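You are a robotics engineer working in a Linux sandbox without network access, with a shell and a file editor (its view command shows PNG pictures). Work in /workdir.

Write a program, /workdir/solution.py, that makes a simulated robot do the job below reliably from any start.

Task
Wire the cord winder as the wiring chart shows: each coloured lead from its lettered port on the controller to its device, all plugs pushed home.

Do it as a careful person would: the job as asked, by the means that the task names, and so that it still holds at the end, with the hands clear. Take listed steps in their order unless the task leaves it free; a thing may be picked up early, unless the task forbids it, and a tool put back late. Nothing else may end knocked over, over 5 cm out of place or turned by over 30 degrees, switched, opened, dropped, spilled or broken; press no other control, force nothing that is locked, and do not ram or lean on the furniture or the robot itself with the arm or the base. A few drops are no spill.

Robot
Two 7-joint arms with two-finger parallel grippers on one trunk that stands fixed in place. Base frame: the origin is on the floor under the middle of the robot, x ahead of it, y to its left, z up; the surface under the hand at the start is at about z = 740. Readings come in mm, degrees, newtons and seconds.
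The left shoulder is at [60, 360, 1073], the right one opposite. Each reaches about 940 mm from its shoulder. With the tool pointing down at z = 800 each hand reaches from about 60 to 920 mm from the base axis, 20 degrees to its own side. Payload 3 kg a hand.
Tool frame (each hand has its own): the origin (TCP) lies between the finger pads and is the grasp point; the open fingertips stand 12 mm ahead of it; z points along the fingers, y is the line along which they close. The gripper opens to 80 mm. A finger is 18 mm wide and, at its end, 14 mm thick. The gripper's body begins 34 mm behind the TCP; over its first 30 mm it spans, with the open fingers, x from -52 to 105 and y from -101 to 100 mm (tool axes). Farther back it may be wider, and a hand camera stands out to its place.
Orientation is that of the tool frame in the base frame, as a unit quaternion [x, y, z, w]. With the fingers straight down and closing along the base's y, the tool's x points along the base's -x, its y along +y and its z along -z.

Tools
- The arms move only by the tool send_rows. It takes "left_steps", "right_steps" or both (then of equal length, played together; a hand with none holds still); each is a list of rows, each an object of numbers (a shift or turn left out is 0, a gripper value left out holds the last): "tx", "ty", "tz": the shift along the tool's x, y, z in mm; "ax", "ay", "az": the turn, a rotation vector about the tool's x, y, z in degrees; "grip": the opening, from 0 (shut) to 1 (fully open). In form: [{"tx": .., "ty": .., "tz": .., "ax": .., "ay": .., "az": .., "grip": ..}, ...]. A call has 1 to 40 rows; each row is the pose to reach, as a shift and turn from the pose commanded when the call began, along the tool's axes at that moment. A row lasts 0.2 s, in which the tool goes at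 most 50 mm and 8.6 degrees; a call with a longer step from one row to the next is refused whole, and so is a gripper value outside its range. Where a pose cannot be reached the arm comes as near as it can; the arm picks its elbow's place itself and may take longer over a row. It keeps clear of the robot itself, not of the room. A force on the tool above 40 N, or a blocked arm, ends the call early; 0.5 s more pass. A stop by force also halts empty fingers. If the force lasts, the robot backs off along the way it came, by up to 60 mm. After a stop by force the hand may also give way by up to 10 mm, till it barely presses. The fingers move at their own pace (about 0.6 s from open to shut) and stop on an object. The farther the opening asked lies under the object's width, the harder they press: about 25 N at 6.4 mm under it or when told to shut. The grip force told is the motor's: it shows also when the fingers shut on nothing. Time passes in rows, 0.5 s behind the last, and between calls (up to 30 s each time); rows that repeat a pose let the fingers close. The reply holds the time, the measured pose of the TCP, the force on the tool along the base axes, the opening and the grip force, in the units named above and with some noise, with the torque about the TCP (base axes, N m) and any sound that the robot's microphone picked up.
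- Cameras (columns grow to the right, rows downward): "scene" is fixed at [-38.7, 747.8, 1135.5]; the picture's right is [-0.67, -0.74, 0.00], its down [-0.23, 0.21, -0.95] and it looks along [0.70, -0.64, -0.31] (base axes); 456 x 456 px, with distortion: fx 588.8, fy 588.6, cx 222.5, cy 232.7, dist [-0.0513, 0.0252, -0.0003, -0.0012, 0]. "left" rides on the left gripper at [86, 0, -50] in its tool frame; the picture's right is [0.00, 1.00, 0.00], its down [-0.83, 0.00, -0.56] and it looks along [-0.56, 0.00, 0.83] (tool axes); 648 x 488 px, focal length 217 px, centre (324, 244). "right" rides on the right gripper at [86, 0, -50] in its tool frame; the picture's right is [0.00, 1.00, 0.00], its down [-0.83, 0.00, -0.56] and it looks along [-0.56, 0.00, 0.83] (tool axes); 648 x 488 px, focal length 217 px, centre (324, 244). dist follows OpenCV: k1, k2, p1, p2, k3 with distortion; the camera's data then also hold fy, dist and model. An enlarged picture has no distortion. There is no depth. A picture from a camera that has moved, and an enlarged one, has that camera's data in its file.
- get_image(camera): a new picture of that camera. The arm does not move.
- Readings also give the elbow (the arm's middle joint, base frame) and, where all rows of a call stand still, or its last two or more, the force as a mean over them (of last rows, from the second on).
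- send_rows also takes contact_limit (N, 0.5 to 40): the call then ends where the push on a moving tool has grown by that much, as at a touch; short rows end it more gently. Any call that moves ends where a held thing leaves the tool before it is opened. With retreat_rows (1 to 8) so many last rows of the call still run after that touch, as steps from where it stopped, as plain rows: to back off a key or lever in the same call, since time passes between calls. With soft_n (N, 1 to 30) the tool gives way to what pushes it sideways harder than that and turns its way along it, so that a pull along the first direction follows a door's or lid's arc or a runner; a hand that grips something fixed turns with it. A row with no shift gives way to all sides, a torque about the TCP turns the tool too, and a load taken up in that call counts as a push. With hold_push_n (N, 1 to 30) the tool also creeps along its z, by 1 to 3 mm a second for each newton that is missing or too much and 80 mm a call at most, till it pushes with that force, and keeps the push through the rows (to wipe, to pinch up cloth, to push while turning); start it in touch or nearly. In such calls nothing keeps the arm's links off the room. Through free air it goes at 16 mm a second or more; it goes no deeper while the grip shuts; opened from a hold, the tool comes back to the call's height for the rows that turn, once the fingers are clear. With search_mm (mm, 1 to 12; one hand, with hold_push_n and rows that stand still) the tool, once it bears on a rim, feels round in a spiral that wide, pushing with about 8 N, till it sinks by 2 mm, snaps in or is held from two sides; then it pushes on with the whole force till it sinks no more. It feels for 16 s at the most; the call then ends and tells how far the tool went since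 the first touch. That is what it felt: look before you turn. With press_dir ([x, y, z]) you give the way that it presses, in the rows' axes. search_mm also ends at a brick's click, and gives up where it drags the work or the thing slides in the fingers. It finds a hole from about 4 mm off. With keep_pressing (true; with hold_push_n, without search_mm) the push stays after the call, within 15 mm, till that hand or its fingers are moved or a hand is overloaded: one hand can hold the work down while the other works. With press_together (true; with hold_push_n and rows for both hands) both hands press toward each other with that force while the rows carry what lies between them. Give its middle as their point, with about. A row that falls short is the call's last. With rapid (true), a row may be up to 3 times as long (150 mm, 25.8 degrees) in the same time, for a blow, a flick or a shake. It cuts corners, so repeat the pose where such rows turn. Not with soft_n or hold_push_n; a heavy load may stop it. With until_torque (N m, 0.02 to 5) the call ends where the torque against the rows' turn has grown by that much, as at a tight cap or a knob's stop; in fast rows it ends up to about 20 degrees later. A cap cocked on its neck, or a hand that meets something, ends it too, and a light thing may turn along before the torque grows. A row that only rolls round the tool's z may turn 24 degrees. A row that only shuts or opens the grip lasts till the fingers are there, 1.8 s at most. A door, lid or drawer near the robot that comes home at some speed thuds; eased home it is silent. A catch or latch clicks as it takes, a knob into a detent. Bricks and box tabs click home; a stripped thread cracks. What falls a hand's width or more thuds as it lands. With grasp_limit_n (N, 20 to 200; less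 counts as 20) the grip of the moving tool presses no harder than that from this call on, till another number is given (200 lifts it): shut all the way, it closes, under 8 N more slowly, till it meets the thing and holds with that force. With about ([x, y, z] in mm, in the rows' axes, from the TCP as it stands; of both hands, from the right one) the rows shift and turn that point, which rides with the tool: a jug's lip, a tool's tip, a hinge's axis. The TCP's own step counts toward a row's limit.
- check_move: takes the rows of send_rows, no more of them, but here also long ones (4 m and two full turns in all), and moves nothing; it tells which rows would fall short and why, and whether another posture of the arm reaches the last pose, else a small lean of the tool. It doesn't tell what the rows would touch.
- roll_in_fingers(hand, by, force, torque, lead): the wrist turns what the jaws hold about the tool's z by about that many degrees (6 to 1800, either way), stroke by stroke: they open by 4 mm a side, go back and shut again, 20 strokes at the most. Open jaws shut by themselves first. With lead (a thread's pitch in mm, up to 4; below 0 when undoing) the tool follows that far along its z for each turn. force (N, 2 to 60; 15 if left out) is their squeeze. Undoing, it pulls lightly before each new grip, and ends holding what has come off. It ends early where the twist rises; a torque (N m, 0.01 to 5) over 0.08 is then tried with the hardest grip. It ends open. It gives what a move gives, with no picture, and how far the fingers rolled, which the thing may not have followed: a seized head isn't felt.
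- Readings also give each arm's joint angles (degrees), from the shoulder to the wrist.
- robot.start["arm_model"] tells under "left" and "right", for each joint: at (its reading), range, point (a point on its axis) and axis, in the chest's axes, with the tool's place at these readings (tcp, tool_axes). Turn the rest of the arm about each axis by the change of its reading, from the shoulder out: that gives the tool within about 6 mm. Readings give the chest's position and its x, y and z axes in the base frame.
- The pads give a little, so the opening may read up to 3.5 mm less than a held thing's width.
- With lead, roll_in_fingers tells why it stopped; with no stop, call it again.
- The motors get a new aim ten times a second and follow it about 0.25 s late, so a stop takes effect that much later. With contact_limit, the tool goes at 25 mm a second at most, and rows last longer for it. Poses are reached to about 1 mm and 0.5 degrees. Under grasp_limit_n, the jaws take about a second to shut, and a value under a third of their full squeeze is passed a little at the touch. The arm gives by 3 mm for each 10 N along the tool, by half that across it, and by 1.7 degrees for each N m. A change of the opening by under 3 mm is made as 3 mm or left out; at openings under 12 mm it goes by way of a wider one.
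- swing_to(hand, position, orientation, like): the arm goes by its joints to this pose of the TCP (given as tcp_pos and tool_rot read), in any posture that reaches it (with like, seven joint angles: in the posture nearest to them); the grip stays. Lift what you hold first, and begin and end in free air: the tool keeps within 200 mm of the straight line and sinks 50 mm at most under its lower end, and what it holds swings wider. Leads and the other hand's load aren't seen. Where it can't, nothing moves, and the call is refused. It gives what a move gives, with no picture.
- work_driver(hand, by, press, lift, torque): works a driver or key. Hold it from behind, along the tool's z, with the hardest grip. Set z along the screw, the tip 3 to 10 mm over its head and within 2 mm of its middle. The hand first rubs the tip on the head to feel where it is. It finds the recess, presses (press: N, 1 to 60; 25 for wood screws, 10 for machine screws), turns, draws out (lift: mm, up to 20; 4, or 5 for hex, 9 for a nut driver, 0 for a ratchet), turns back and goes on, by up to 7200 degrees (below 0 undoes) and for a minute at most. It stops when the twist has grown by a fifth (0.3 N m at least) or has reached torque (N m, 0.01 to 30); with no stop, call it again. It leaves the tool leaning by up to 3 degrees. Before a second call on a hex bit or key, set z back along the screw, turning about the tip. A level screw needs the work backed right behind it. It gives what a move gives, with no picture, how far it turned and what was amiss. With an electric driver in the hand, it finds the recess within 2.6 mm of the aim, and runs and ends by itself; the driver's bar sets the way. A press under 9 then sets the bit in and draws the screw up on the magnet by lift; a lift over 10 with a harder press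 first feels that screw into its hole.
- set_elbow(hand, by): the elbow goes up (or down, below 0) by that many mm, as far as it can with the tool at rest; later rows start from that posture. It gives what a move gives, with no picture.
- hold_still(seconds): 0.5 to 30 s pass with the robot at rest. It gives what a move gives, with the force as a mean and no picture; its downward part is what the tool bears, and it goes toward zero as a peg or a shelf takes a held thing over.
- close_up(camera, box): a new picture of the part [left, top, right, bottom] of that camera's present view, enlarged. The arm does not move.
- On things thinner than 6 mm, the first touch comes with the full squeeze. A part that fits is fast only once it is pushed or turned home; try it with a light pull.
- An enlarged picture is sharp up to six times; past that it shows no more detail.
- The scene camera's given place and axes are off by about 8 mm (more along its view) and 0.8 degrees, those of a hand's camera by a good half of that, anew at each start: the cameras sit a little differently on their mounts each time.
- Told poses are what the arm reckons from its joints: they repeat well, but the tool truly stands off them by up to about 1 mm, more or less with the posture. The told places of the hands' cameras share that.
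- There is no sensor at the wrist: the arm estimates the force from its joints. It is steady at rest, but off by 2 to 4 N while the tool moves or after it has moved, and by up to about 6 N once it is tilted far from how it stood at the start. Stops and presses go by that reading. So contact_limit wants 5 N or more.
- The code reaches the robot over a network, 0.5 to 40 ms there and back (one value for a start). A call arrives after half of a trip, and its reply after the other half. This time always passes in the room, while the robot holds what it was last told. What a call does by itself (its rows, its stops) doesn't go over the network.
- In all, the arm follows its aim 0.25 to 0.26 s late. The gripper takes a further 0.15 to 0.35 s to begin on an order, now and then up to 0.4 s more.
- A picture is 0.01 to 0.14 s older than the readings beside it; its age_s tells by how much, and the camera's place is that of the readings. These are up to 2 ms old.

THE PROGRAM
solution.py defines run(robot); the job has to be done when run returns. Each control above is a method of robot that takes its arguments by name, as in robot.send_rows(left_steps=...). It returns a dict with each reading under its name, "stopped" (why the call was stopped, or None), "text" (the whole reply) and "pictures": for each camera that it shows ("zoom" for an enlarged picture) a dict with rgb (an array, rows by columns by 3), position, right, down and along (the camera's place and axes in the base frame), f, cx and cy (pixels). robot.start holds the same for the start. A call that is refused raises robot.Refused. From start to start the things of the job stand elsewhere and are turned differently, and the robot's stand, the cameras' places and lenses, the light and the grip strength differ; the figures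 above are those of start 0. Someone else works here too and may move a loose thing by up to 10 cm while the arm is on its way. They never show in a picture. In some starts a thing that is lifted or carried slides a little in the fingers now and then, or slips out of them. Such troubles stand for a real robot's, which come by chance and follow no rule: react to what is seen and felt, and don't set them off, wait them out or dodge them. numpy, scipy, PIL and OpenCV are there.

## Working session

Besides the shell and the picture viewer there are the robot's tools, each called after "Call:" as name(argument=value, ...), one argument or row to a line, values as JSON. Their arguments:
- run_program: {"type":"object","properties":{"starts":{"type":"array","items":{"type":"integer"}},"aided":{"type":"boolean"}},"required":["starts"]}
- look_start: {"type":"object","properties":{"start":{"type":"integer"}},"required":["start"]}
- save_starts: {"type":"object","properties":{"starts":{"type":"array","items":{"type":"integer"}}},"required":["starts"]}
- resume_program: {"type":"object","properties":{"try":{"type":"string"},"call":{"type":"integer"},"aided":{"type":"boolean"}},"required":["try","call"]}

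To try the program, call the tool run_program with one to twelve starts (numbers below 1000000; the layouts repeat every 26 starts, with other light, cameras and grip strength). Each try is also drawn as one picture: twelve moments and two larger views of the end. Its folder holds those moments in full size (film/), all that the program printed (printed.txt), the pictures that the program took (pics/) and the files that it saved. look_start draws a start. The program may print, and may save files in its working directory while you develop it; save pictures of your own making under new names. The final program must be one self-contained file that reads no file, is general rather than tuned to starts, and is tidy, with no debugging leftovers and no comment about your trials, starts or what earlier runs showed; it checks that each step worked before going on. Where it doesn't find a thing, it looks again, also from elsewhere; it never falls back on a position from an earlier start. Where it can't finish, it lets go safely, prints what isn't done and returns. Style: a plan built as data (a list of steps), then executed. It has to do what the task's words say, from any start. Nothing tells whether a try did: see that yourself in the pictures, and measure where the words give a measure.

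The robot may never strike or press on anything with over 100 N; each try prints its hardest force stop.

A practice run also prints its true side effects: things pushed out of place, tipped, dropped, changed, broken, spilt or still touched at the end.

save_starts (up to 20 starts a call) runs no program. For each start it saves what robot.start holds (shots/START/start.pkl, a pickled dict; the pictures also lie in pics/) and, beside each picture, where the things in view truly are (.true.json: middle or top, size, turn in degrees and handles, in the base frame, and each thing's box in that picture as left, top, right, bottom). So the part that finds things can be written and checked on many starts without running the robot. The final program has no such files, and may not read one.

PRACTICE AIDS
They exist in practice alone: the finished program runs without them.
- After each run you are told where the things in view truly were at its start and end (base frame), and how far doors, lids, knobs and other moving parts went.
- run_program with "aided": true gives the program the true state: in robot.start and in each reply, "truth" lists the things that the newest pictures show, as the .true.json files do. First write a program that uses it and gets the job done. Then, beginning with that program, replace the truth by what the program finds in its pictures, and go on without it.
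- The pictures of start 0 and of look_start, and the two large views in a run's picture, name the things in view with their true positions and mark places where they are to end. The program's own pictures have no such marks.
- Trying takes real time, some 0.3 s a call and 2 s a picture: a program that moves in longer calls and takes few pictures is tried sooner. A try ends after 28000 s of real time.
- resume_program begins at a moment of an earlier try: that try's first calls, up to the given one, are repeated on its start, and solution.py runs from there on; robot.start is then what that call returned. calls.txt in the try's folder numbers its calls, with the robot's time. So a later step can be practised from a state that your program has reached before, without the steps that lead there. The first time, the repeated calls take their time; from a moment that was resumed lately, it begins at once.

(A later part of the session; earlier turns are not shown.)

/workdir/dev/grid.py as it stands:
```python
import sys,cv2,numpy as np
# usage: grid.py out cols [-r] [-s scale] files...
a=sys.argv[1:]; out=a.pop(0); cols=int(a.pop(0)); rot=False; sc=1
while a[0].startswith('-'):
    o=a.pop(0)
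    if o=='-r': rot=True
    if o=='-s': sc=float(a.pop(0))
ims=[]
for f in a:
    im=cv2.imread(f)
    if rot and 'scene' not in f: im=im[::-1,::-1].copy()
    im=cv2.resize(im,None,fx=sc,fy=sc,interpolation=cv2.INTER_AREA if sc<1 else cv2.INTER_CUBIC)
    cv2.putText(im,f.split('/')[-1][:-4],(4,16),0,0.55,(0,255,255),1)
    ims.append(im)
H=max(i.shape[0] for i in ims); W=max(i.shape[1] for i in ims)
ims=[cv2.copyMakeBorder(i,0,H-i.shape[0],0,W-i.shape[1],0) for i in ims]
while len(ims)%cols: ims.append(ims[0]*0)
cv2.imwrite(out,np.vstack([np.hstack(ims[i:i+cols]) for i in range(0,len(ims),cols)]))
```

Call:
run_program(
  starts=[25,51,35,36,39,43,49],
  aided=true,
)

```text
start 25: the program ran to its end; ended at 955 s after 625 calls; force stops 1, the hardest at 50 N; side effects: none; picture: runs/022_start25/film.png
truly, at the start (base frame, mm): red lead middle [650.0, -191.0, 746.0]; red plug middle [684.0, 74.0, 747.0], turned 0.0 degrees; red plug middle [665.0, -462.0, 747.0], turned -180.0 degrees; blue lead middle [651.0, -27.0, 744.0]; blue plug middle [562.0, 237.0, 747.0], turned 39.0 degrees; blue plug middle [630.0, -307.0, 748.0], turned 159.0 degrees; yellow lead middle [630.0, 66.0, 744.0]; yellow plug middle [658.0, 342.0, 747.0], turned 175.0 degrees; yellow plug middle [603.0, -209.0, 747.0], turned 0.0 degrees; white lead middle [617.0, -133.0, 743.0]; white plug middle [602.0, 154.0, 747.0], turned 10.0 degrees; white plug middle [626.0, -421.0, 747.0], turned -177.0 degrees
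truly, at the end (base frame, mm): red lead middle [609.0, -236.0, 758.0]; red plug middle [672.0, -84.0, 780.0], turned 90.0 degrees; red plug middle [672.0, -380.0, 780.0], turned -89.0 degrees; blue lead middle [597.0, -77.0, 763.0]; blue plug middle [681.0, -37.0, 780.0], turned -90.0 degrees; blue plug middle [682.0, -245.0, 780.0], turned -91.0 degrees; yellow lead middle [584.0, 83.0, 761.0]; yellow plug middle [672.0, 240.0, 780.0], turned -91.0 degrees; yellow plug middle [672.0, 9.0, 780.0], turned -92.0 degrees; white lead middle [582.0, -56.0, 766.0]; white plug middle [682.0, 120.0, 780.0], turned -88.0 degrees; white plug middle [682.0, -129.0, 780.0], turned -85.0 degrees; red bobbin middle [737.0, -747.0, 766.0], turned -90.0 degrees; wiring chart middle [936.0, -25.0, 873.0], turned -107.0 degrees
connect B - the blue plug sits badly in the fingers
connect counter - the plug slipped or its cable is caught
connect motor - the red plug cannot be reached where it lies
connect motor - the red plug cannot be reached where it lies
connect motor - the red plug cannot be reached where it lies
connect motor - the red plug cannot be reached where it lies
connect motor - the red plug cannot be reached where it lies
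connect motor - the red plug cannot be reached where it lies
connect motor - the red plug cannot be reached where it lies
connect motor - the red plug cannot be reached where it lies
inspect motor - there is no room for the fingers at the red plug
inspect motor - there is no room for the fingers at the red plug
All eight plugs are home.

start 51: the program ran to its end; ended at 779 s after 523 calls; force stops 0; side effects: none; picture: runs/022_start51/film.png
truly, at the start (base frame, mm): red lead middle [650.0, -191.0, 746.0]; red plug middle [684.0, 74.0, 747.0], turned 0.0 degrees; red plug middle [665.0, -462.0, 747.0], turned -180.0 degrees; blue lead middle [651.0, -27.0, 744.0]; blue plug middle [562.0, 237.0, 747.0], turned 39.0 degrees; blue plug middle [630.0, -307.0, 748.0], turned 159.0 degrees; yellow lead middle [630.0, 66.0, 744.0]; yellow plug middle [658.0, 342.0, 747.0], turned 175.0 degrees; yellow plug middle [603.0, -209.0, 747.0], turned 0.0 degrees; white lead middle [617.0, -133.0, 743.0]; white plug middle [602.0, 154.0, 747.0], turned 10.0 degrees; white plug middle [626.0, -421.0, 747.0], turned -177.0 degrees
truly, at the end (base frame, mm): red lead middle [603.0, -230.0, 774.0]; red plug middle [671.0, -84.0, 780.0], turned 91.0 degrees; red plug middle [674.0, -265.0, 755.0], turned -51.0 degrees; blue lead middle [616.0, -98.0, 767.0]; blue plug middle [682.0, -37.0, 780.0], turned 90.0 degrees; blue plug middle [680.0, -245.0, 780.0], turned 90.0 degrees; yellow lead middle [582.0, 83.0, 760.0]; yellow plug middle [672.0, 240.0, 780.0], turned -90.0 degrees; yellow plug middle [672.0, 9.0, 780.0], turned -89.0 degrees; white lead middle [572.0, -60.0, 768.0]; white plug middle [682.0, 120.0, 780.0], turned -91.0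 degrees; white plug middle [682.0, -129.0, 780.0], turned -90.0 degrees; red bobbin middle [577.0, -679.0, 766.0], turned -90.0 degrees; red bobbin middle [657.0, -679.0, 766.0], turned -90.0 degrees; wiring chart middle [936.0, -25.0, 873.0], turned -107.0 degrees; white bobbin middle [657.0, -747.0, 766.0], turned -90.0 degrees
connect counter - the plug slipped or its cable is caught
connect counter - no plug is home in counter
connect motor - the red plug cannot be reached where it lies
connect motor - the red plug cannot be reached where it lies
connect motor - the red plug cannot be reached where it lies
connect motor - the red plug cannot be reached where it lies
connect motor - the red plug cannot be reached where it lies
connect motor - the red plug cannot be reached where it lies
connect motor - the red plug cannot be reached where it lies
connect motor - the red plug cannot be reached where it lies
inspect motor - the red plug cannot be reached where it lies
inspect motor - the red plug cannot be reached where it lies
inspect motor - the red plug cannot be reached where it lies
inspect motor - the red plug cannot be reached where it lies
Not done: no plug is home in motor

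start 35: the program ran to its end; ended at 629 s after 397 calls; force stops 0; side effects: none; picture: runs/022_start35/film.png
truly, at the start (base frame, mm): red lead middle [633.0, -77.0, 744.0]; red plug middle [658.0, 199.0, 747.0], turned -4.0 degrees; red plug middle [593.0, -353.0, 747.0], turned 171.0 degrees; blue lead middle [628.0, -132.0, 743.0]; blue plug middle [605.0, 153.0, 747.0], turned -1.0 degrees; blue plug middle [657.0, -418.0, 747.0], turned 10.0 degrees; yellow lead middle [573.0, 22.0, 744.0]; yellow plug middle [586.0, 293.0, 747.0], turned 1.0 degrees; yellow plug middle [457.0, -203.0, 749.0], turned 146.0 degrees; white lead middle [521.0, 73.0, 743.0]; white plug middle [547.0, 360.0, 747.0], turned -5.0 degrees; white plug middle [492.0, -213.0, 747.0], turned 174.0 degrees; wiring chart middle [940.0, 87.0, 873.0], turned -73.0 degrees
truly, at the end (base frame, mm): red lead middle [602.0, -122.0, 755.0]; red plug middle [672.0, -33.0, 780.0], turned -92.0 degrees; red plug middle [672.0, -330.0, 780.0], turned 90.0 degrees; blue lead middle [580.0, -112.0, 756.0]; blue plug middle [682.0, 13.0, 780.0], turned -92.0 degrees; blue plug middle [682.0, -195.0, 780.0], turned 90.0 degrees; yellow lead middle [597.0, 124.0, 760.0]; yellow plug middle [672.0, 290.0, 780.0], turned -90.0 degrees; yellow plug middle [672.0, 59.0, 780.0], turned -90.0 degrees; white lead middle [537.0, 44.0, 757.0]; white plug middle [682.0, 170.0, 780.0], turned -90.0 degrees; white plug middle [682.0, -79.0, 780.0], turned -104.0 degrees; red bobbin middle [577.0, -629.0, 766.0], turned -90.0 degrees; red bobbin middle [657.0, -629.0, 766.0], turned -90.0 degrees; wiring chart middle [940.0, 87.0, 873.0], turned -73.0 degrees; white bobbin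 middle [657.0, -697.0, 766.0], turned -90.0 degrees
connect A - row 1 steps farther than a row can; nothing moved
All eight plugs are home.

start 36: the program ran to its end; ended at 581 s after 378 calls; force stops 0; side effects: none; picture: runs/022_start36/film.png
truly, at the start (base frame, mm): red lead middle [608.0, -144.0, 743.0]; red plug middle [624.0, 125.0, 747.0], turned -29.0 degrees; red plug middle [596.0, -418.0, 747.0], turned 175.0 degrees; blue lead middle [545.0, -136.0, 743.0]; blue plug middle [566.0, 151.0, 747.0], turned -2.0 degrees; blue plug middle [523.0, -423.0, 747.0], turned -2.0 degrees; yellow lead middle [634.0, 82.0, 744.0]; yellow plug middle [693.0, 352.0, 747.0], turned 167.0 degrees; yellow plug middle [576.0, -187.0, 747.0], turned -5.0 degrees; white lead middle [491.0, -56.0, 743.0]; white plug middle [505.0, 231.0, 747.0], turned -2.0 degrees; white plug middle [476.0, -344.0, 747.0], turned 176.0 degrees
truly, at the end (base frame, mm): red lead middle [552.0, -206.0, 757.0]; red plug middle [672.0, -83.0, 780.0], turned -87.0 degrees; red plug middle [672.0, -380.0, 780.0], turned -89.0 degrees; blue lead middle [550.0, -138.0, 757.0]; blue plug middle [682.0, -37.0, 780.0], turned -93.0 degrees; blue plug middle [682.0, -245.0, 780.0], turned 90.0 degrees; yellow lead middle [590.0, 102.0, 754.0]; yellow plug middle [672.0, 240.0, 780.0], turned -89.0 degrees; yellow plug middle [672.0, 9.0, 780.0], turned 93.0 degrees; white lead middle [547.0, -27.0, 758.0]; white plug middle [682.0, 120.0, 780.0], turned -89.0 degrees; white plug middle [682.0, -129.0, 780.0], turned -94.0 degrees; red bobbin middle [577.0, -679.0, 766.0], turned -90.0 degrees; red bobbin middle [657.0, -679.0, 766.0], turned -90.0 degrees
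All eight plugs are home.

start 39: the program ran to its end; ended at 667 s after 410 calls; force stops 0; side effects: none; picture: runs/022_start39/film.png
truly, at the start (base frame, mm): red lead middle [748.0, 0.0, 743.0]; red plug middle [759.0, 277.0, 747.0], turned -2.0 degrees; red plug middle [737.0, -278.0, 747.0], turned 177.0 degrees; blue lead middle [668.0, -75.0, 743.0]; blue plug middle [572.0, 190.0, 747.0], turned 35.0 degrees; blue plug middle [714.0, -359.0, 747.0], turned -172.0 degrees; yellow lead middle [681.0, 46.0, 744.0]; yellow plug middle [702.0, 323.0, 747.0], turned -4.0 degrees; yellow plug middle [661.0, -229.0, 747.0], turned 180.0 degrees; white lead middle [622.0, 79.0, 743.0]; white plug middle [644.0, 366.0, 747.0], turned -3.0 degrees; white plug middle [599.0, -208.0, 747.0], turned 3.0 degrees
truly, at the end (base frame, mm): red lead middle [686.0, -134.0, 765.0]; red plug middle [772.0, -33.0, 780.0], turned 90.0 degrees; red plug middle [772.0, -330.0, 780.0], turned 86.0 degrees; blue lead middle [652.0, -106.0, 759.0]; blue plug middle [782.0, 13.0, 780.0], turned -90.0 degrees; blue plug middle [782.0, -195.0, 780.0], turned 90.0 degrees; yellow lead middle [694.0, 104.0, 760.0]; yellow plug middle [772.0, 290.0, 780.0], turned -90.0 degrees; yellow plug middle [772.0, 59.0, 780.0], turned -90.0 degrees; white lead middle [637.0, 44.0, 758.0]; white plug middle [782.0, 170.0, 780.0], turned -88.0 degrees; white plug middle [782.0, -79.0, 780.0], turned -103.0 degrees; red bobbin middle [677.0, -629.0, 766.0], turned -90.0 degrees; red bobbin middle [757.0, -629.0, 766.0], turned -90.0 degrees; gold bobbin middle [677.0, -697.0, 766.0], turned -90.0 degrees
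All eight plugs are home.

start 43: the program ran to its end; ended at 644 s after 413 calls; force stops 0; side effects: none; picture: runs/022_start43/film.png
truly, at the start (base frame, mm): red lead middle [730.0, -57.0, 743.0]; red plug middle [722.0, 220.0, 747.0], turned 2.0 degrees; red plug middle [736.0, -335.0, 747.0], turned -179.0 degrees; blue lead middle [673.0, -150.0, 744.0]; blue plug middle [655.0, 135.0, 747.0], turned -170.0 degrees; blue plug middle [680.0, -436.0, 747.0], turned 0.0 degrees; yellow lead middle [691.0, 59.0, 743.0]; yellow plug middle [683.0, 337.0, 747.0], turned 8.0 degrees; yellow plug middle [701.0, -219.0, 747.0], turned 4.0 degrees; white lead middle [666.0, -59.0, 744.0]; white plug middle [668.0, 228.0, 747.0], turned 2.0 degrees; white plug middle [660.0, -346.0, 747.0], turned 180.0 degrees
truly, at the end (base frame, mm): red lead middle [684.0, -189.0, 768.0]; red plug middle [772.0, -83.0, 780.0], turned 90.0 degrees; red plug middle [772.0, -380.0, 780.0], turned -89.0 degrees; blue lead middle [657.0, -126.0, 759.0]; blue plug middle [782.0, -37.0, 780.0], turned -90.0 degrees; blue plug middle [782.0, -245.0, 780.0], turned 90.0 degrees; yellow lead middle [723.0, 45.0, 769.0]; yellow plug middle [772.0, 240.0, 780.0], turned 90.0 degrees; yellow plug middle [772.0, 9.0, 780.0], turned 93.0 degrees; white lead middle [659.0, -35.0, 757.0]; white plug middle [782.0, 120.0, 780.0], turned -90.0 degrees; white plug middle [782.0, -129.0, 780.0], turned -91.0 degrees; red bobbin middle [677.0, -679.0, 766.0], turned -90.0 degrees; red bobbin middle [757.0, -679.0, 766.0], turned -90.0 degrees; wiring chart middle [1034.0, -160.0, 873.0], turned -73.0 degrees; gold bobbin middle [677.0, -747.0, 766.0], turned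 -90.0 degrees
All eight plugs are home.

start 49: the program ran to its end; ended at 602 s after 384 calls; force stops 0; side effects: none; picture: runs/022_start49/film.png
truly, at the start (base frame, mm): red lead middle [665.0, -65.0, 744.0]; red plug middle [675.0, 207.0, 747.0], turned 0.0 degrees; red plug middle [675.0, -339.0, 747.0], turned 172.0 degrees; blue lead middle [602.0, -18.0, 743.0]; blue plug middle [604.0, 270.0, 747.0], turned 2.0 degrees; blue plug middle [599.0, -306.0, 747.0], turned 1.0 degrees; yellow lead middle [686.0, 16.0, 743.0]; yellow plug middle [698.0, 289.0, 747.0], turned -3.0 degrees; yellow plug middle [653.0, -253.0, 747.0], turned 177.0 degrees; white lead middle [547.0, 62.0, 743.0]; white plug middle [563.0, 350.0, 747.0], turned -2.0 degrees; white plug middle [529.0, -225.0, 747.0], turned 171.0 degrees; red bobbin middle [627.0, -629.0, 766.0], turned -90.0 degrees; red bobbin middle [707.0, -629.0, 766.0], turned -90.0 degrees
truly, at the end (base frame, mm): red lead middle [607.0, -173.0, 754.0]; red plug middle [722.0, -33.0, 780.0], turned -90.0 degrees; red plug middle [722.0, -330.0, 780.0], turned -93.0 degrees; blue lead middle [632.0, -43.0, 756.0]; blue plug middle [732.0, 13.0, 780.0], turned -89.0 degrees; blue plug middle [732.0, -195.0, 780.0], turned 90.0 degrees; yellow lead middle [642.0, 103.0, 760.0]; yellow plug middle [722.0, 290.0, 780.0], turned -90.0 degrees; yellow plug middle [722.0, 59.0, 780.0], turned -91.0 degrees; white lead middle [588.0, 43.0, 756.0]; white plug middle [732.0, 170.0, 780.0], turned -88.0 degrees; white plug middle [732.0, -79.0, 780.0], turned 169.0 degrees; red bobbin middle [627.0, -629.0, 766.0], turned -90.0 degrees; red bobbin middle [707.0, -629.0, 766.0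], turned -90.0 degrees
All eight plugs are home.
```

```bash
cd /workdir; grep -v "drive\|^gap\|^enter\|^pushed\|cables bes\|^pinch w\|^grasp w" runs/022_start51/log.txt | sed -n '3,48p' | cut -c1-165;  python dev/grid.py dev/g.png 2 -s 0.55 $(ls runs/022_start51/map*.jpg | head -14)
```

```text
== A yellow [ 603.5 -209.3  747.8] -92 0.92 1.3 None of 9 t 53.2 ['red']
== C red [685.5  72.2 747.8] 90 0.94 1.4 None of 9 t 53.2 []
shift red [685.5  72.2 747.8] 90 to [571.9  72.3 747.8] 75 (np.float64(-80.0), np.float64(33.0), np.float64(6.0))
down left red seen [684.4  73.6 747.8] 88 1.0 1.7 crowded True touched False [-0.1 -0.8  0.3 -0.2 -0. ]
== C red [580.7  78.2 747.8] 101 0.91 1.1 None of 9 t 86.8 []
shift red [580.7  78.2 747.8] 101 to [534.9  68.3 747.8] 86 (np.float64(-90.0), np.float64(15.0), np.float64(0.0))
down left red seen [579.4  78.9 747.8] 100 0.99 1.7 crowded True touched False [-0.2  0.3 -0.3 -0.  -0.3]
== C red [533.9  73.  747.8] 99 0.92 1.4 right of 9 t 114.3 []
down right red seen [532.7  73.5 747.8] 98 0.75 1.3 crowded False touched False [-0.3  0.2  0.8 -0.1 -0. ]
aim C rear [-0.7  0.1 -0.8] pitch 0.25 clarity 0.81 0.61 holes [array([ 0. ,  0.7, -0. ])]
== A yellow [ 603.7 -209.1  747.8] -93 0.91 1.1 None of 9 t 167.1 []
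shift yellow [ 603.7 -209.1  747.8] -93 to [ 557.6 -209.   747.8] -78 (np.float64(90.0), np.float64(15.0), np.float64(0.0))
down right yellow seen [ 602.9 -209.5  747.8] -93 0.99 1.7 crowded True touched False [-0.1  0.2  0.6 -0.2 -0.2]
== A yellow [ 557.4 -209.7  747.8] -80 0.92 1.2 right of 7 t 195.2 []
down right yellow seen [ 556.5 -210.1  747.8] -79 0.76 1.4 crowded False touched False [-0.3 -0.  -0.3 -0.3 -0.5]
aim A rear [-0.9  0.2 -0.7] pitch 0.25 clarity 0.86 0.55 holes [array([ 0. ,  0.9, -0.4])]
== B blue [571.  229.5 747.8] 129 0.98 1.5 left of 7 t 250.6 []
down left blue seen [569.2 229.9 747.8] 129 0.73 1.4 crowded False touched False [ 0.6 -0.1  0.  -0.1  0.4]
aim B rear [-0.5 -0.  -1.4] pitch -0.5 clarity 0.88 0.37 holes [array([ 0. ,  0.1, -1. ])]
== D white [ 628.1 -411.8  747.8] -85 0.92 1.0 None of 6 t 313.3 []
shift white [ 628.1 -411.8  747.8] -85 to [ 564.4 -421.8  747.8] -85 (np.float64(90.0), np.float64(15.0), np.float64(0.0))
down right white seen [ 627.3 -410.7  747.8] -87 0.94 0.9 crowded True touched False [ 0.2 -0.1  0.2  0.1 -0.1]
== D white [ 563.2 -423.5  747.8] -83 0.91 1.0 right of 7 t 340.8 []
down right white seen [ 562.5 -423.3  747.8] -83 0.74 0.9 crowded False touched False [-0.5 -0.5  0.6 -0.  -0.2]
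aim D rear [-1.2  0.1 -0.7] pitch 0.25 clarity 0.85 0.71 holes [array([ 0. ,  0.8, -0.1])]
== sensor white [591.4 118.4 747.8] 100 0.89 0.9 None of 6 t 405.6 []
shift white [591.4 118.4 747.8] 100 to [549.  108.4 747.8] 85 (np.float64(-90.0), np.float64(15.0), np.float64(0.0))
down left white seen [589.9 118.2 747.8] 98 0.94 1.0 crowded True touched False [ 0.  -0.1 -0.3 -0.1  0.1]
== sensor white [539.5 110.9 747.8] 91 0.9 0.9 left of 4 t 434.6 []
down left white seen [538.3 110.8 747.8] 90 0.72 0.8 crowded False touched False [-0.   0.6 -0.1 -0.  -0. ]
aim sensor rear [-1.3 -0.  -1.1] pitch 0.0 clarity 0.85 0.59 holes [array([ 0. ,  0.3, -0.6])]
== lamp yellow [640.9 318.1 747.8] 91 0.96 1.7 None of 4 t 489.2 []
shift yellow [640.9 318.1 747.8] 91 to [567.2 318.2 747.8] 76 (np.float64(-90.0), np.float64(15.0), np.float64(0.0))
down left yellow seen [640.4 317.9 747.8] 91 0.99 1.7 crowded True touched False [-0.2 -0.5  0.3  0.2  0.3]
== lamp yellow [565.2 324.7 747.8] 102 0.96 1.7 left of 5 t 518.5 []
down left yellow seen [564.3 324.4 747.8] 103 0.75 1.1 crowded False touched False [-0.1 -0.3 -0.4 -0.3 -0. ]
aim lamp rear [-0.4  0.1 -0.7] pitch -0.25 clarity 0.89 0.56 holes [array([ 0. ,  0.2, -0.7])]
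== counter blue [ 638.4 -300.5  747.8] -75 0.99 1.2 None of 5 t 567.5 []
shift blue [ 638.4 -300.5  747.8] -75 to [ 571.5 -320.4  747.8] -75 (np.float64(90.0), np.float64(15.0), np.float64(0.0))
down right blue seen [ 638.  -300.8  747.8] -74 0.99 1.6 crowded True touched False [-0.1 -0.8  0.9 -0.   0.1]
== counter blue [ 568.4 -321.1  747.8] -81 0.99 1.3 right of 6 t 595.5 []
down right blue seen [ 567.4 -321.8  747.8] -80 0.76 0.8 crowded True touched False [-0.   0.3  0.7  0.1 -0.1]
carry stopped [ 566.4 -314.2  798.6  -79.2   24.7] [-1.4  2.3  0.1] 0.0 stopped in row 4 (right hand): the held thing left the tool; the commanded pose is now the me
SETBACK connect counter the plug slipped or its cable is caught
== counter blue [ 570.  -338.7  747.8] -87 0.9 0.9 right of 3 t 619.3 []
down right blue seen [ 569.  -339.6  747.8] -87 0.53 1.2 crowded False touched False [ 0.1 -0.2 -0.3  0.1  0.1]
```

View /workdir/dev/g.png

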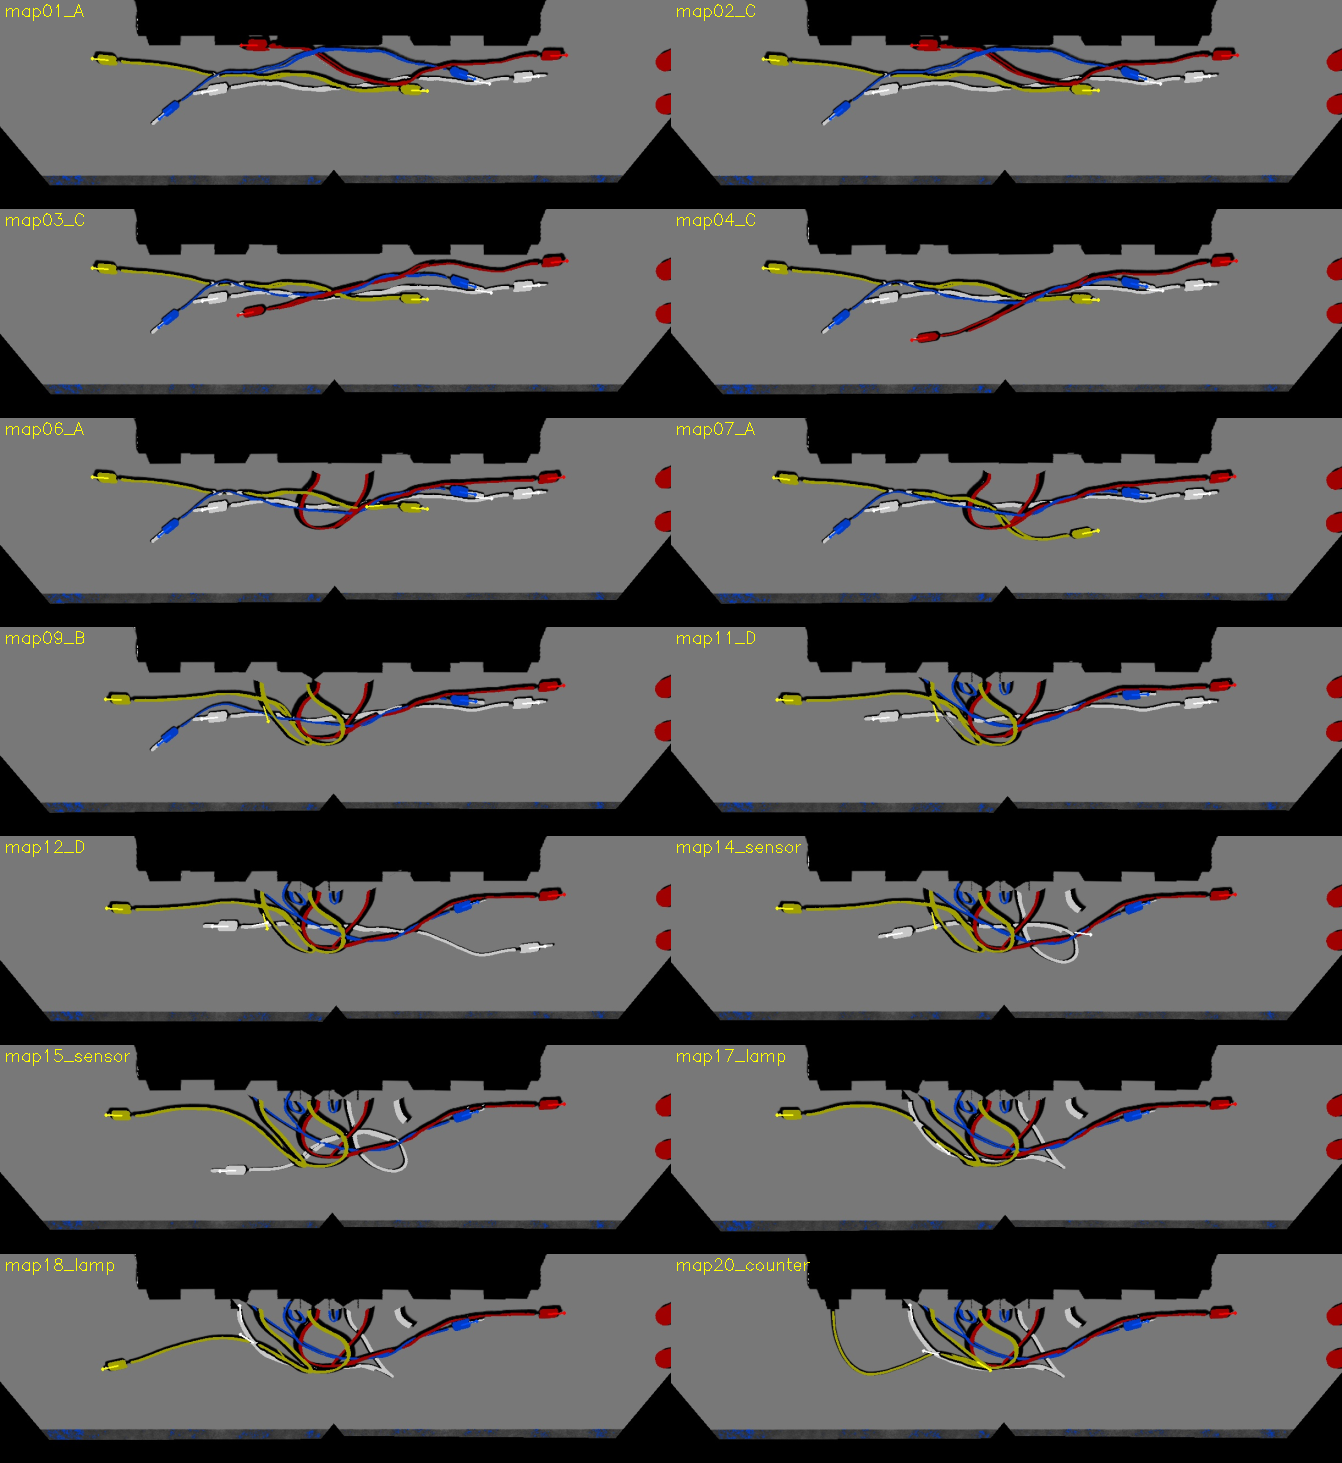

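```bash
cd /workdir; grep -v "drive\|^gap\|^enter\|^pinch w\|^grasp w" runs/022_start51/log.txt | sed -n '/SETBACK connect counter the plug sl/,$p' | head -14 | cut -c1-165; echo; grep -v "drive\|^gap\|^enter\|^pinch w\|^grasp w" runs/022_start25/log.txt | sed -n '/== counter/,$p' | cut -c1-150 | uniq | awk 'NR<14 || /down|shift|aim|press|carry|caught/' | head -30; ls runs/022_start51/pics | grep right.png | tail -42 | head -6; ls runs/022_start25/pics | grep right.png | tail -30 | head -12
```

```text
SETBACK connect counter the plug slipped or its cable is caught
== counter blue [ 570.  -338.7  747.8] -87 0.9 0.9 right of 3 t 619.3 []
   cables beside 0.091 at ends 0.213
down right blue seen [ 569.  -339.6  747.8] -87 0.53 1.2 crowded False touched False [ 0.1 -0.2 -0.3  0.1  0.1]
aim counter rear [-0.4 -0.  -0.8] pitch 0.75 clarity 0.88 0.51 holes []
pushed False False
press False gap 3.4
SETBACK connect counter no plug is home in counter
   unreachable [ 665.6 -245.9  790.3   -0.1   25. ] left hand would fall short: row 2, 3 (row 2: the arm would meet the other arm; short by 48.0 mm and 3.0 degrees; 
press True gap 1.9
== motor red [ 674.7 -270.5  747.8] 56 0.58 0.7 None of 5 t 742.8 []
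SETBACK connect motor the red plug cannot be reached where it lies
== motor red [ 674.6 -270.4  747.8] 56 0.59 0.7 None of 6 t 742.8 []
SETBACK connect motor the red plug cannot be reached where it lies

== counter blue [ 626.7 -305.2  747.4] -77 0.99 0.9 None of 4 t 665.0 []
shift blue [ 626.7 -305.2  747.4] -77 to [ 566.7 -315.1  747.4] -77 (np.float64(90.0), np.float64(15.0), np.float64(0.0))
down right blue seen [ 625.6 -305.5  747.4] -77 0.99 1.6 crowded True touched False [-0.2  0.  -0.5 -0.4 -0.1]
== counter blue [ 568.5 -317.1  747.4] -88 0.98 1.6 right of 5 t 692.1 []
   cables beside 0.082 at ends 0.135
down right blue seen [ 567.3 -319.2  747.4] -86 0.75 0.8 crowded True touched False [ 0.6 -0.5  0.6  0.2  0.1]
carry stopped [ 567.  -312.6  769.5  -86.5   25. ] [-0.4 -0.8  5.4] 2.3 stopped in row 2 (right hand): the force on the tool changed by as much as was
SETBACK connect counter the plug slipped or its cable is caught
== counter blue [ 567.7 -322.2  747.4] -95 0.69 0.8 right of 3 t 716.9 []
   cables beside 0.092 at ends 0.283
down right blue seen [ 566.7 -323.9  747.4] -95 0.52 1.5 crowded True touched False [-0.1  0.3 -0.5 -0.3  0.4]
aim counter rear [-0.9 -0.  -0.6] pitch 0.25 clarity 0.87 0.53 holes []
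pushed False False
press True gap 1.7
press False gap 1.6
shift red [ 632.1 -179.   747.4] -119 to [ 530.7 -318.9  747.4] -84 (np.float64(109.0), np.float64(33.0), np.float64(0.0))
shift red [ 631.4 -179.2  747.4] -118 to [ 530.7 -319.1  747.4] -83 (np.float64(109.0), np.float64(33.0), np.float64(0.0))
shift red [ 640.4 -189.6  747.4] -175 to [ 536.7 -329.5  747.4] -85 (np.float64(80.0), np.float64(5.0), np.float64(6.0))
down right red seen [ 637.3 -192.8  747.4] -174 1.0 1.7 crowded True touched False [ 0.6  0.4 -0.6  0.4  0. ]
down right red seen [ 534.6 -329.4  747.4] -116 0.75 1.1 crowded False touched False [ 0.  -0.1  0.6  0.2  0.1]
aim motor rear [-1.1 -0.  -0.3] pitch 0.75 clarity 0.87 0.59 holes [array([-0. , -0.5, -1. ])]
000_right.png
004_right.png
014_right.png
016_right.png
018_right.png
025_right.png
028_right.png
044_right.png
047_right.png
066_right.png
085_right.png
122_right.png
139_right.png
175_right.png
214_right.png
293_right.png
309_right.png
356_right.png
```

```bash
cd /workdir; ls runs/022_start51/pics | grep "png" | awk -F_ '$1>380' | head -16 | tr '\n' ' '; ls runs/022_start51/aim*counter.jpg runs/022_start25/aim*_B.jpg; ls runs/022_start25/pics | grep "png" | awk -F_ '$1>450' | head -30 | tr '\n' ' '
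```

```text
386_left.png 387_right.png 392_zoom.png 402_left.png 403_right.png 407_zoom.png 417_left.png 418_right.png 422_zoom.png 430_zoom.png 539_left.png 540_right.png 541_left.png 542_right.png 543_left.png 545_right.png runs/022_start25/aim10_B.jpg
runs/022_start25/aim11_B.jpg
runs/022_start25/aim12_B.jpg
runs/022_start25/aim14_B.jpg
runs/022_start25/aim15_B.jpg
runs/022_start51/aim23_counter.jpg
457_left.png 458_right.png 463_zoom.png 472_left.png 473_right.png 478_zoom.png 487_left.png 488_right.png 493_zoom.png 501_zoom.png 563_left.png 564_right.png 565_left.png 566_right.png 567_left.png 568_right.png 569_left.png 570_right.png 571_left.png 572_right.png 573_left.png 574_right.png 575_left.png 576_right.png 577_left.png 578_right.png 579_zoom.png 580_zoom.png 610_zoom.png 611_zoom.png 
```

```bash
cd /workdir; python dev/grid.py dev/g.png 3 -r -s 0.7 runs/022_start51/pics/{407_zoom,422_zoom,430_zoom,540_right}.png runs/022_start25/pics/{564_right,501_zoom}.png; cp dev/g.png dev/g1.png; python dev/grid.py dev/g.png 3 -s 0.7 runs/022_start25/aim1{0,1,4}_B.jpg; python -c "
import cv2,numpy as np
a=cv2.imread('/workdir/dev/g1.png');b=cv2.imread('/workdir/dev/g.png');cv2.imwrite('/workdir/dev/g.png',np.vstack([a,b]))"; grep "^aim B\|^enter" runs/022_start25/log.txt | sed -n '3,12p' | cut -c1-150
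```

```text
aim B rear [-0.4  0.3 -0.9] pitch -4.0 clarity 0.63 0.06 holes []
enter depth -0.7 [-30.7  -0.7  -0.1  -0.1  -0.1] [ 0.2 -0.4  0.5] the force on the tool changed by as much
aim B rear [-0.3  0.3 -1.1] pitch 13.5 clarity 0.53 0.09 holes []
aim B rear [ 0.7  0.4 -1.3] pitch -3.0 clarity 0.62 0.06 holes []
enter depth 0.3 [-29.7  -0.7  -0.    0.   -0.2] [ 0.8  0.  -1.6] the force on the tool changed by as much
aim B rear [-0.2 -0.  -1.4] pitch 7.0 clarity 0.44 0.56 holes [array([ 0. ,  0.6, -0.7])]
aim B rear [-0.9  0.  -1.1] pitch 6.5 clarity 0.49 0.58 holes [array([ 0. ,  0.6, -0.8])]
enter depth 4.1 [-25.9   0.   -0.4   0.   -0. ] [-1.5 -0.8  0.4] 
enter depth 4.7 [-25.3  -0.3   0.1  -0.2   0.1] [-0.6  1.7  0.7] 
enter depth 4.3 [-25.7   0.2  -0.2  -0.3  -0.3] [ 0.1 -0.3  1.2] 
```

View /workdir/dev/g.png

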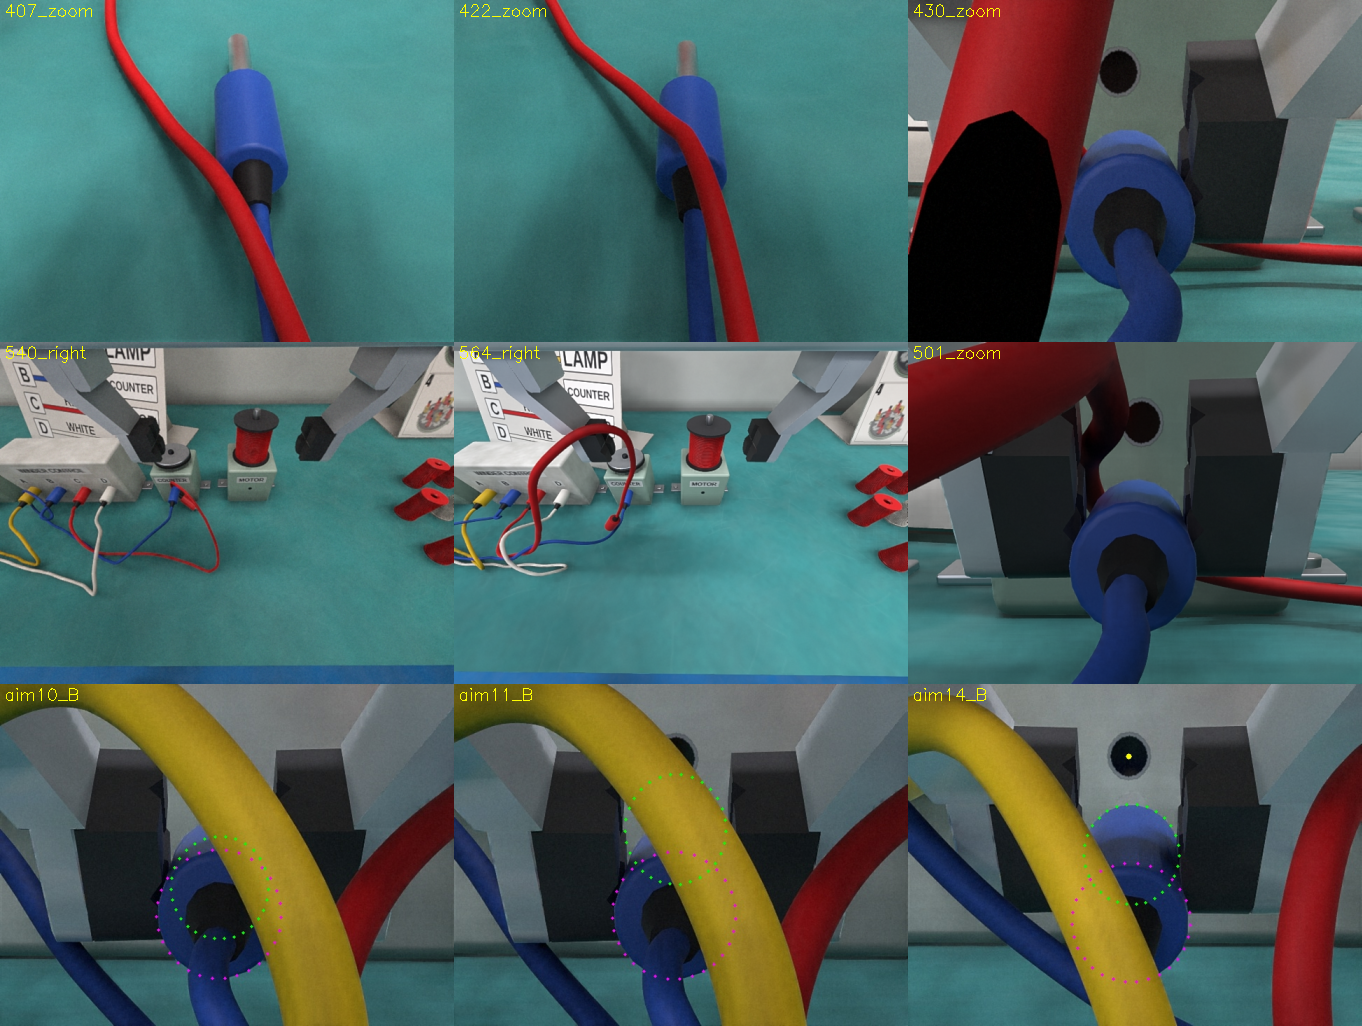

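```bash
cd /workdir; grep -v "drive\|^gap\|^enter\|^pinch w\|^grasp w" runs/022_start35/log.txt | sed -n '1,16p' | cut -c1-260; sed -n '24,52p' runs/022_start35/calls.txt | tr '\n' ';'; grep -h "MISS\|FALSE" runs/022_*/log.txt | cut -c1-80 | awk '{print $1,$2,$3,$4,$5}' | uniq -c | head -20
```

```text
table 739.8855605728255 [np.float64(739.8581382253068), np.float64(739.9452428104668)]
Machine(origin=array([687.7, 289.7, 779.9]), yaw=np.float64(-0.05048695037891221)) [(array([ 87.9,  -4.3, -55.7]), array([-0.2, -0.7,  0. ])), (array([ 87.8,  -0.8, -54.7]), array([-0.1, -0.4, -0.2]))]
   unreachable [ 464.5 -198.5  759.1 -145.1   25. ] right hand would fall short: row 4, 5 (row 4: joint 2, 7 at its end (1 is at the shoulder); short by 57.0 mm and 1.0 degrees; another posture of the arm reaches the last 
== A yellow [ 458.8 -202.5  747.4] -145 0.99 1.6 left of 8 t 53.7 []
   cables beside 0.000 at ends 0.000
SETBACK connect A row 1 steps farther than a row can; nothing moved
   unreachable [ 464.4 -199.1  759.1 -145.5   25. ] right hand would fall short: row 3, 4, 5, 6, 7, 8, 9 (row 3: the arm would meet the other arm; short by 16.0 mm and 16.0 degrees; another posture of the arm reaches the l
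== A yellow [ 458.6 -203.1  747.4] -145 0.99 1.6 left of 8 t 83.8 []
   cables beside 0.000 at ends 0.000
down left yellow seen [ 455.  -204.3  747.4] -149 0.73 0.8 crowded True touched False [ 0.1 -0.2  0.  -0.1 -0.3]
aim A rear [-1.9 -0.   2. ] pitch -5.25 clarity 0.83 0.38 holes [array([ 0. ,  0.2, -0.6])]
pushed True True
== C red [659.7 198.6 747.4] 86 0.99 1.5 None of 8 t 142.2 []
shift red [659.7 198.6 747.4] 86 to [494.6 208.8 747.4] 86 (np.float64(-90.0), np.float64(15.0), np.float64(0.0))
down left red seen [658.5 199.5 747.4] 86 0.99 1.7 crowded True touched False [-0.5 -0.1 -0.3 -0.1  0.1]
== C red [494.4 214.2 747.4] 106 0.98 1.4 left of 8 t 172.8 []
24 28.7 s send_rows;25 30.4 s send_rows;26 37.3 s send_rows;27 39.6 s send_rows;28 41.1 s send_rows;29 43.0 s send_rows;30 49.7 s send_rows;31 52.1 s send_rows;32 53.7 s send_rows;33 53.7 s get_image;34 53.7 s get_image;35 54.9 s check_move;36 54.9 s check_move;37 57.4 s send_rows;38 62.9 s send_rows;39 64.2 s send_rows;40 64.2 s close_up;41 71.8 s send_rows;42 72.5 s send_rows;43 77.2 s send_rows;44 80.6 s send_rows;45 81.5 s send_rows;46 83.8 s send_rows;47 83.8 s get_image;48 83.8 s get_image;49 84.9 s check_move;50 84.9 s check_move;51 87.4 s send_rows;52 92.9 s send_rows;      1 MISS red (611.0, -241.0, 796.0)
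      1 FALSE red [645. -75.9 747.4]
      1 MISS red (611.0, -241.0, 796.0)
      1 FALSE red [645.4 -75.1 747.4]
      1 MISS red (611.0, -241.0, 796.0)
      1 FALSE red [645.1 -75.2 747.4]
      1 MISS red (611.0, -241.0, 796.0)
      1 FALSE red [645.1 -75.2 747.4]
      1 MISS red (611.0, -241.0, 796.0)
      1 FALSE red [645.1 -75.3 747.4]
      1 MISS red (611.0, -241.0, 796.0)
      1 FALSE red [645.1 -75.2 747.4]
      1 MISS red (611.0, -241.0, 796.0)
      1 FALSE red [645.1 -75.2 747.4]
      1 MISS red (611.0, -241.0, 796.0)
      1 FALSE red [645.1 -75.2 747.4]
```

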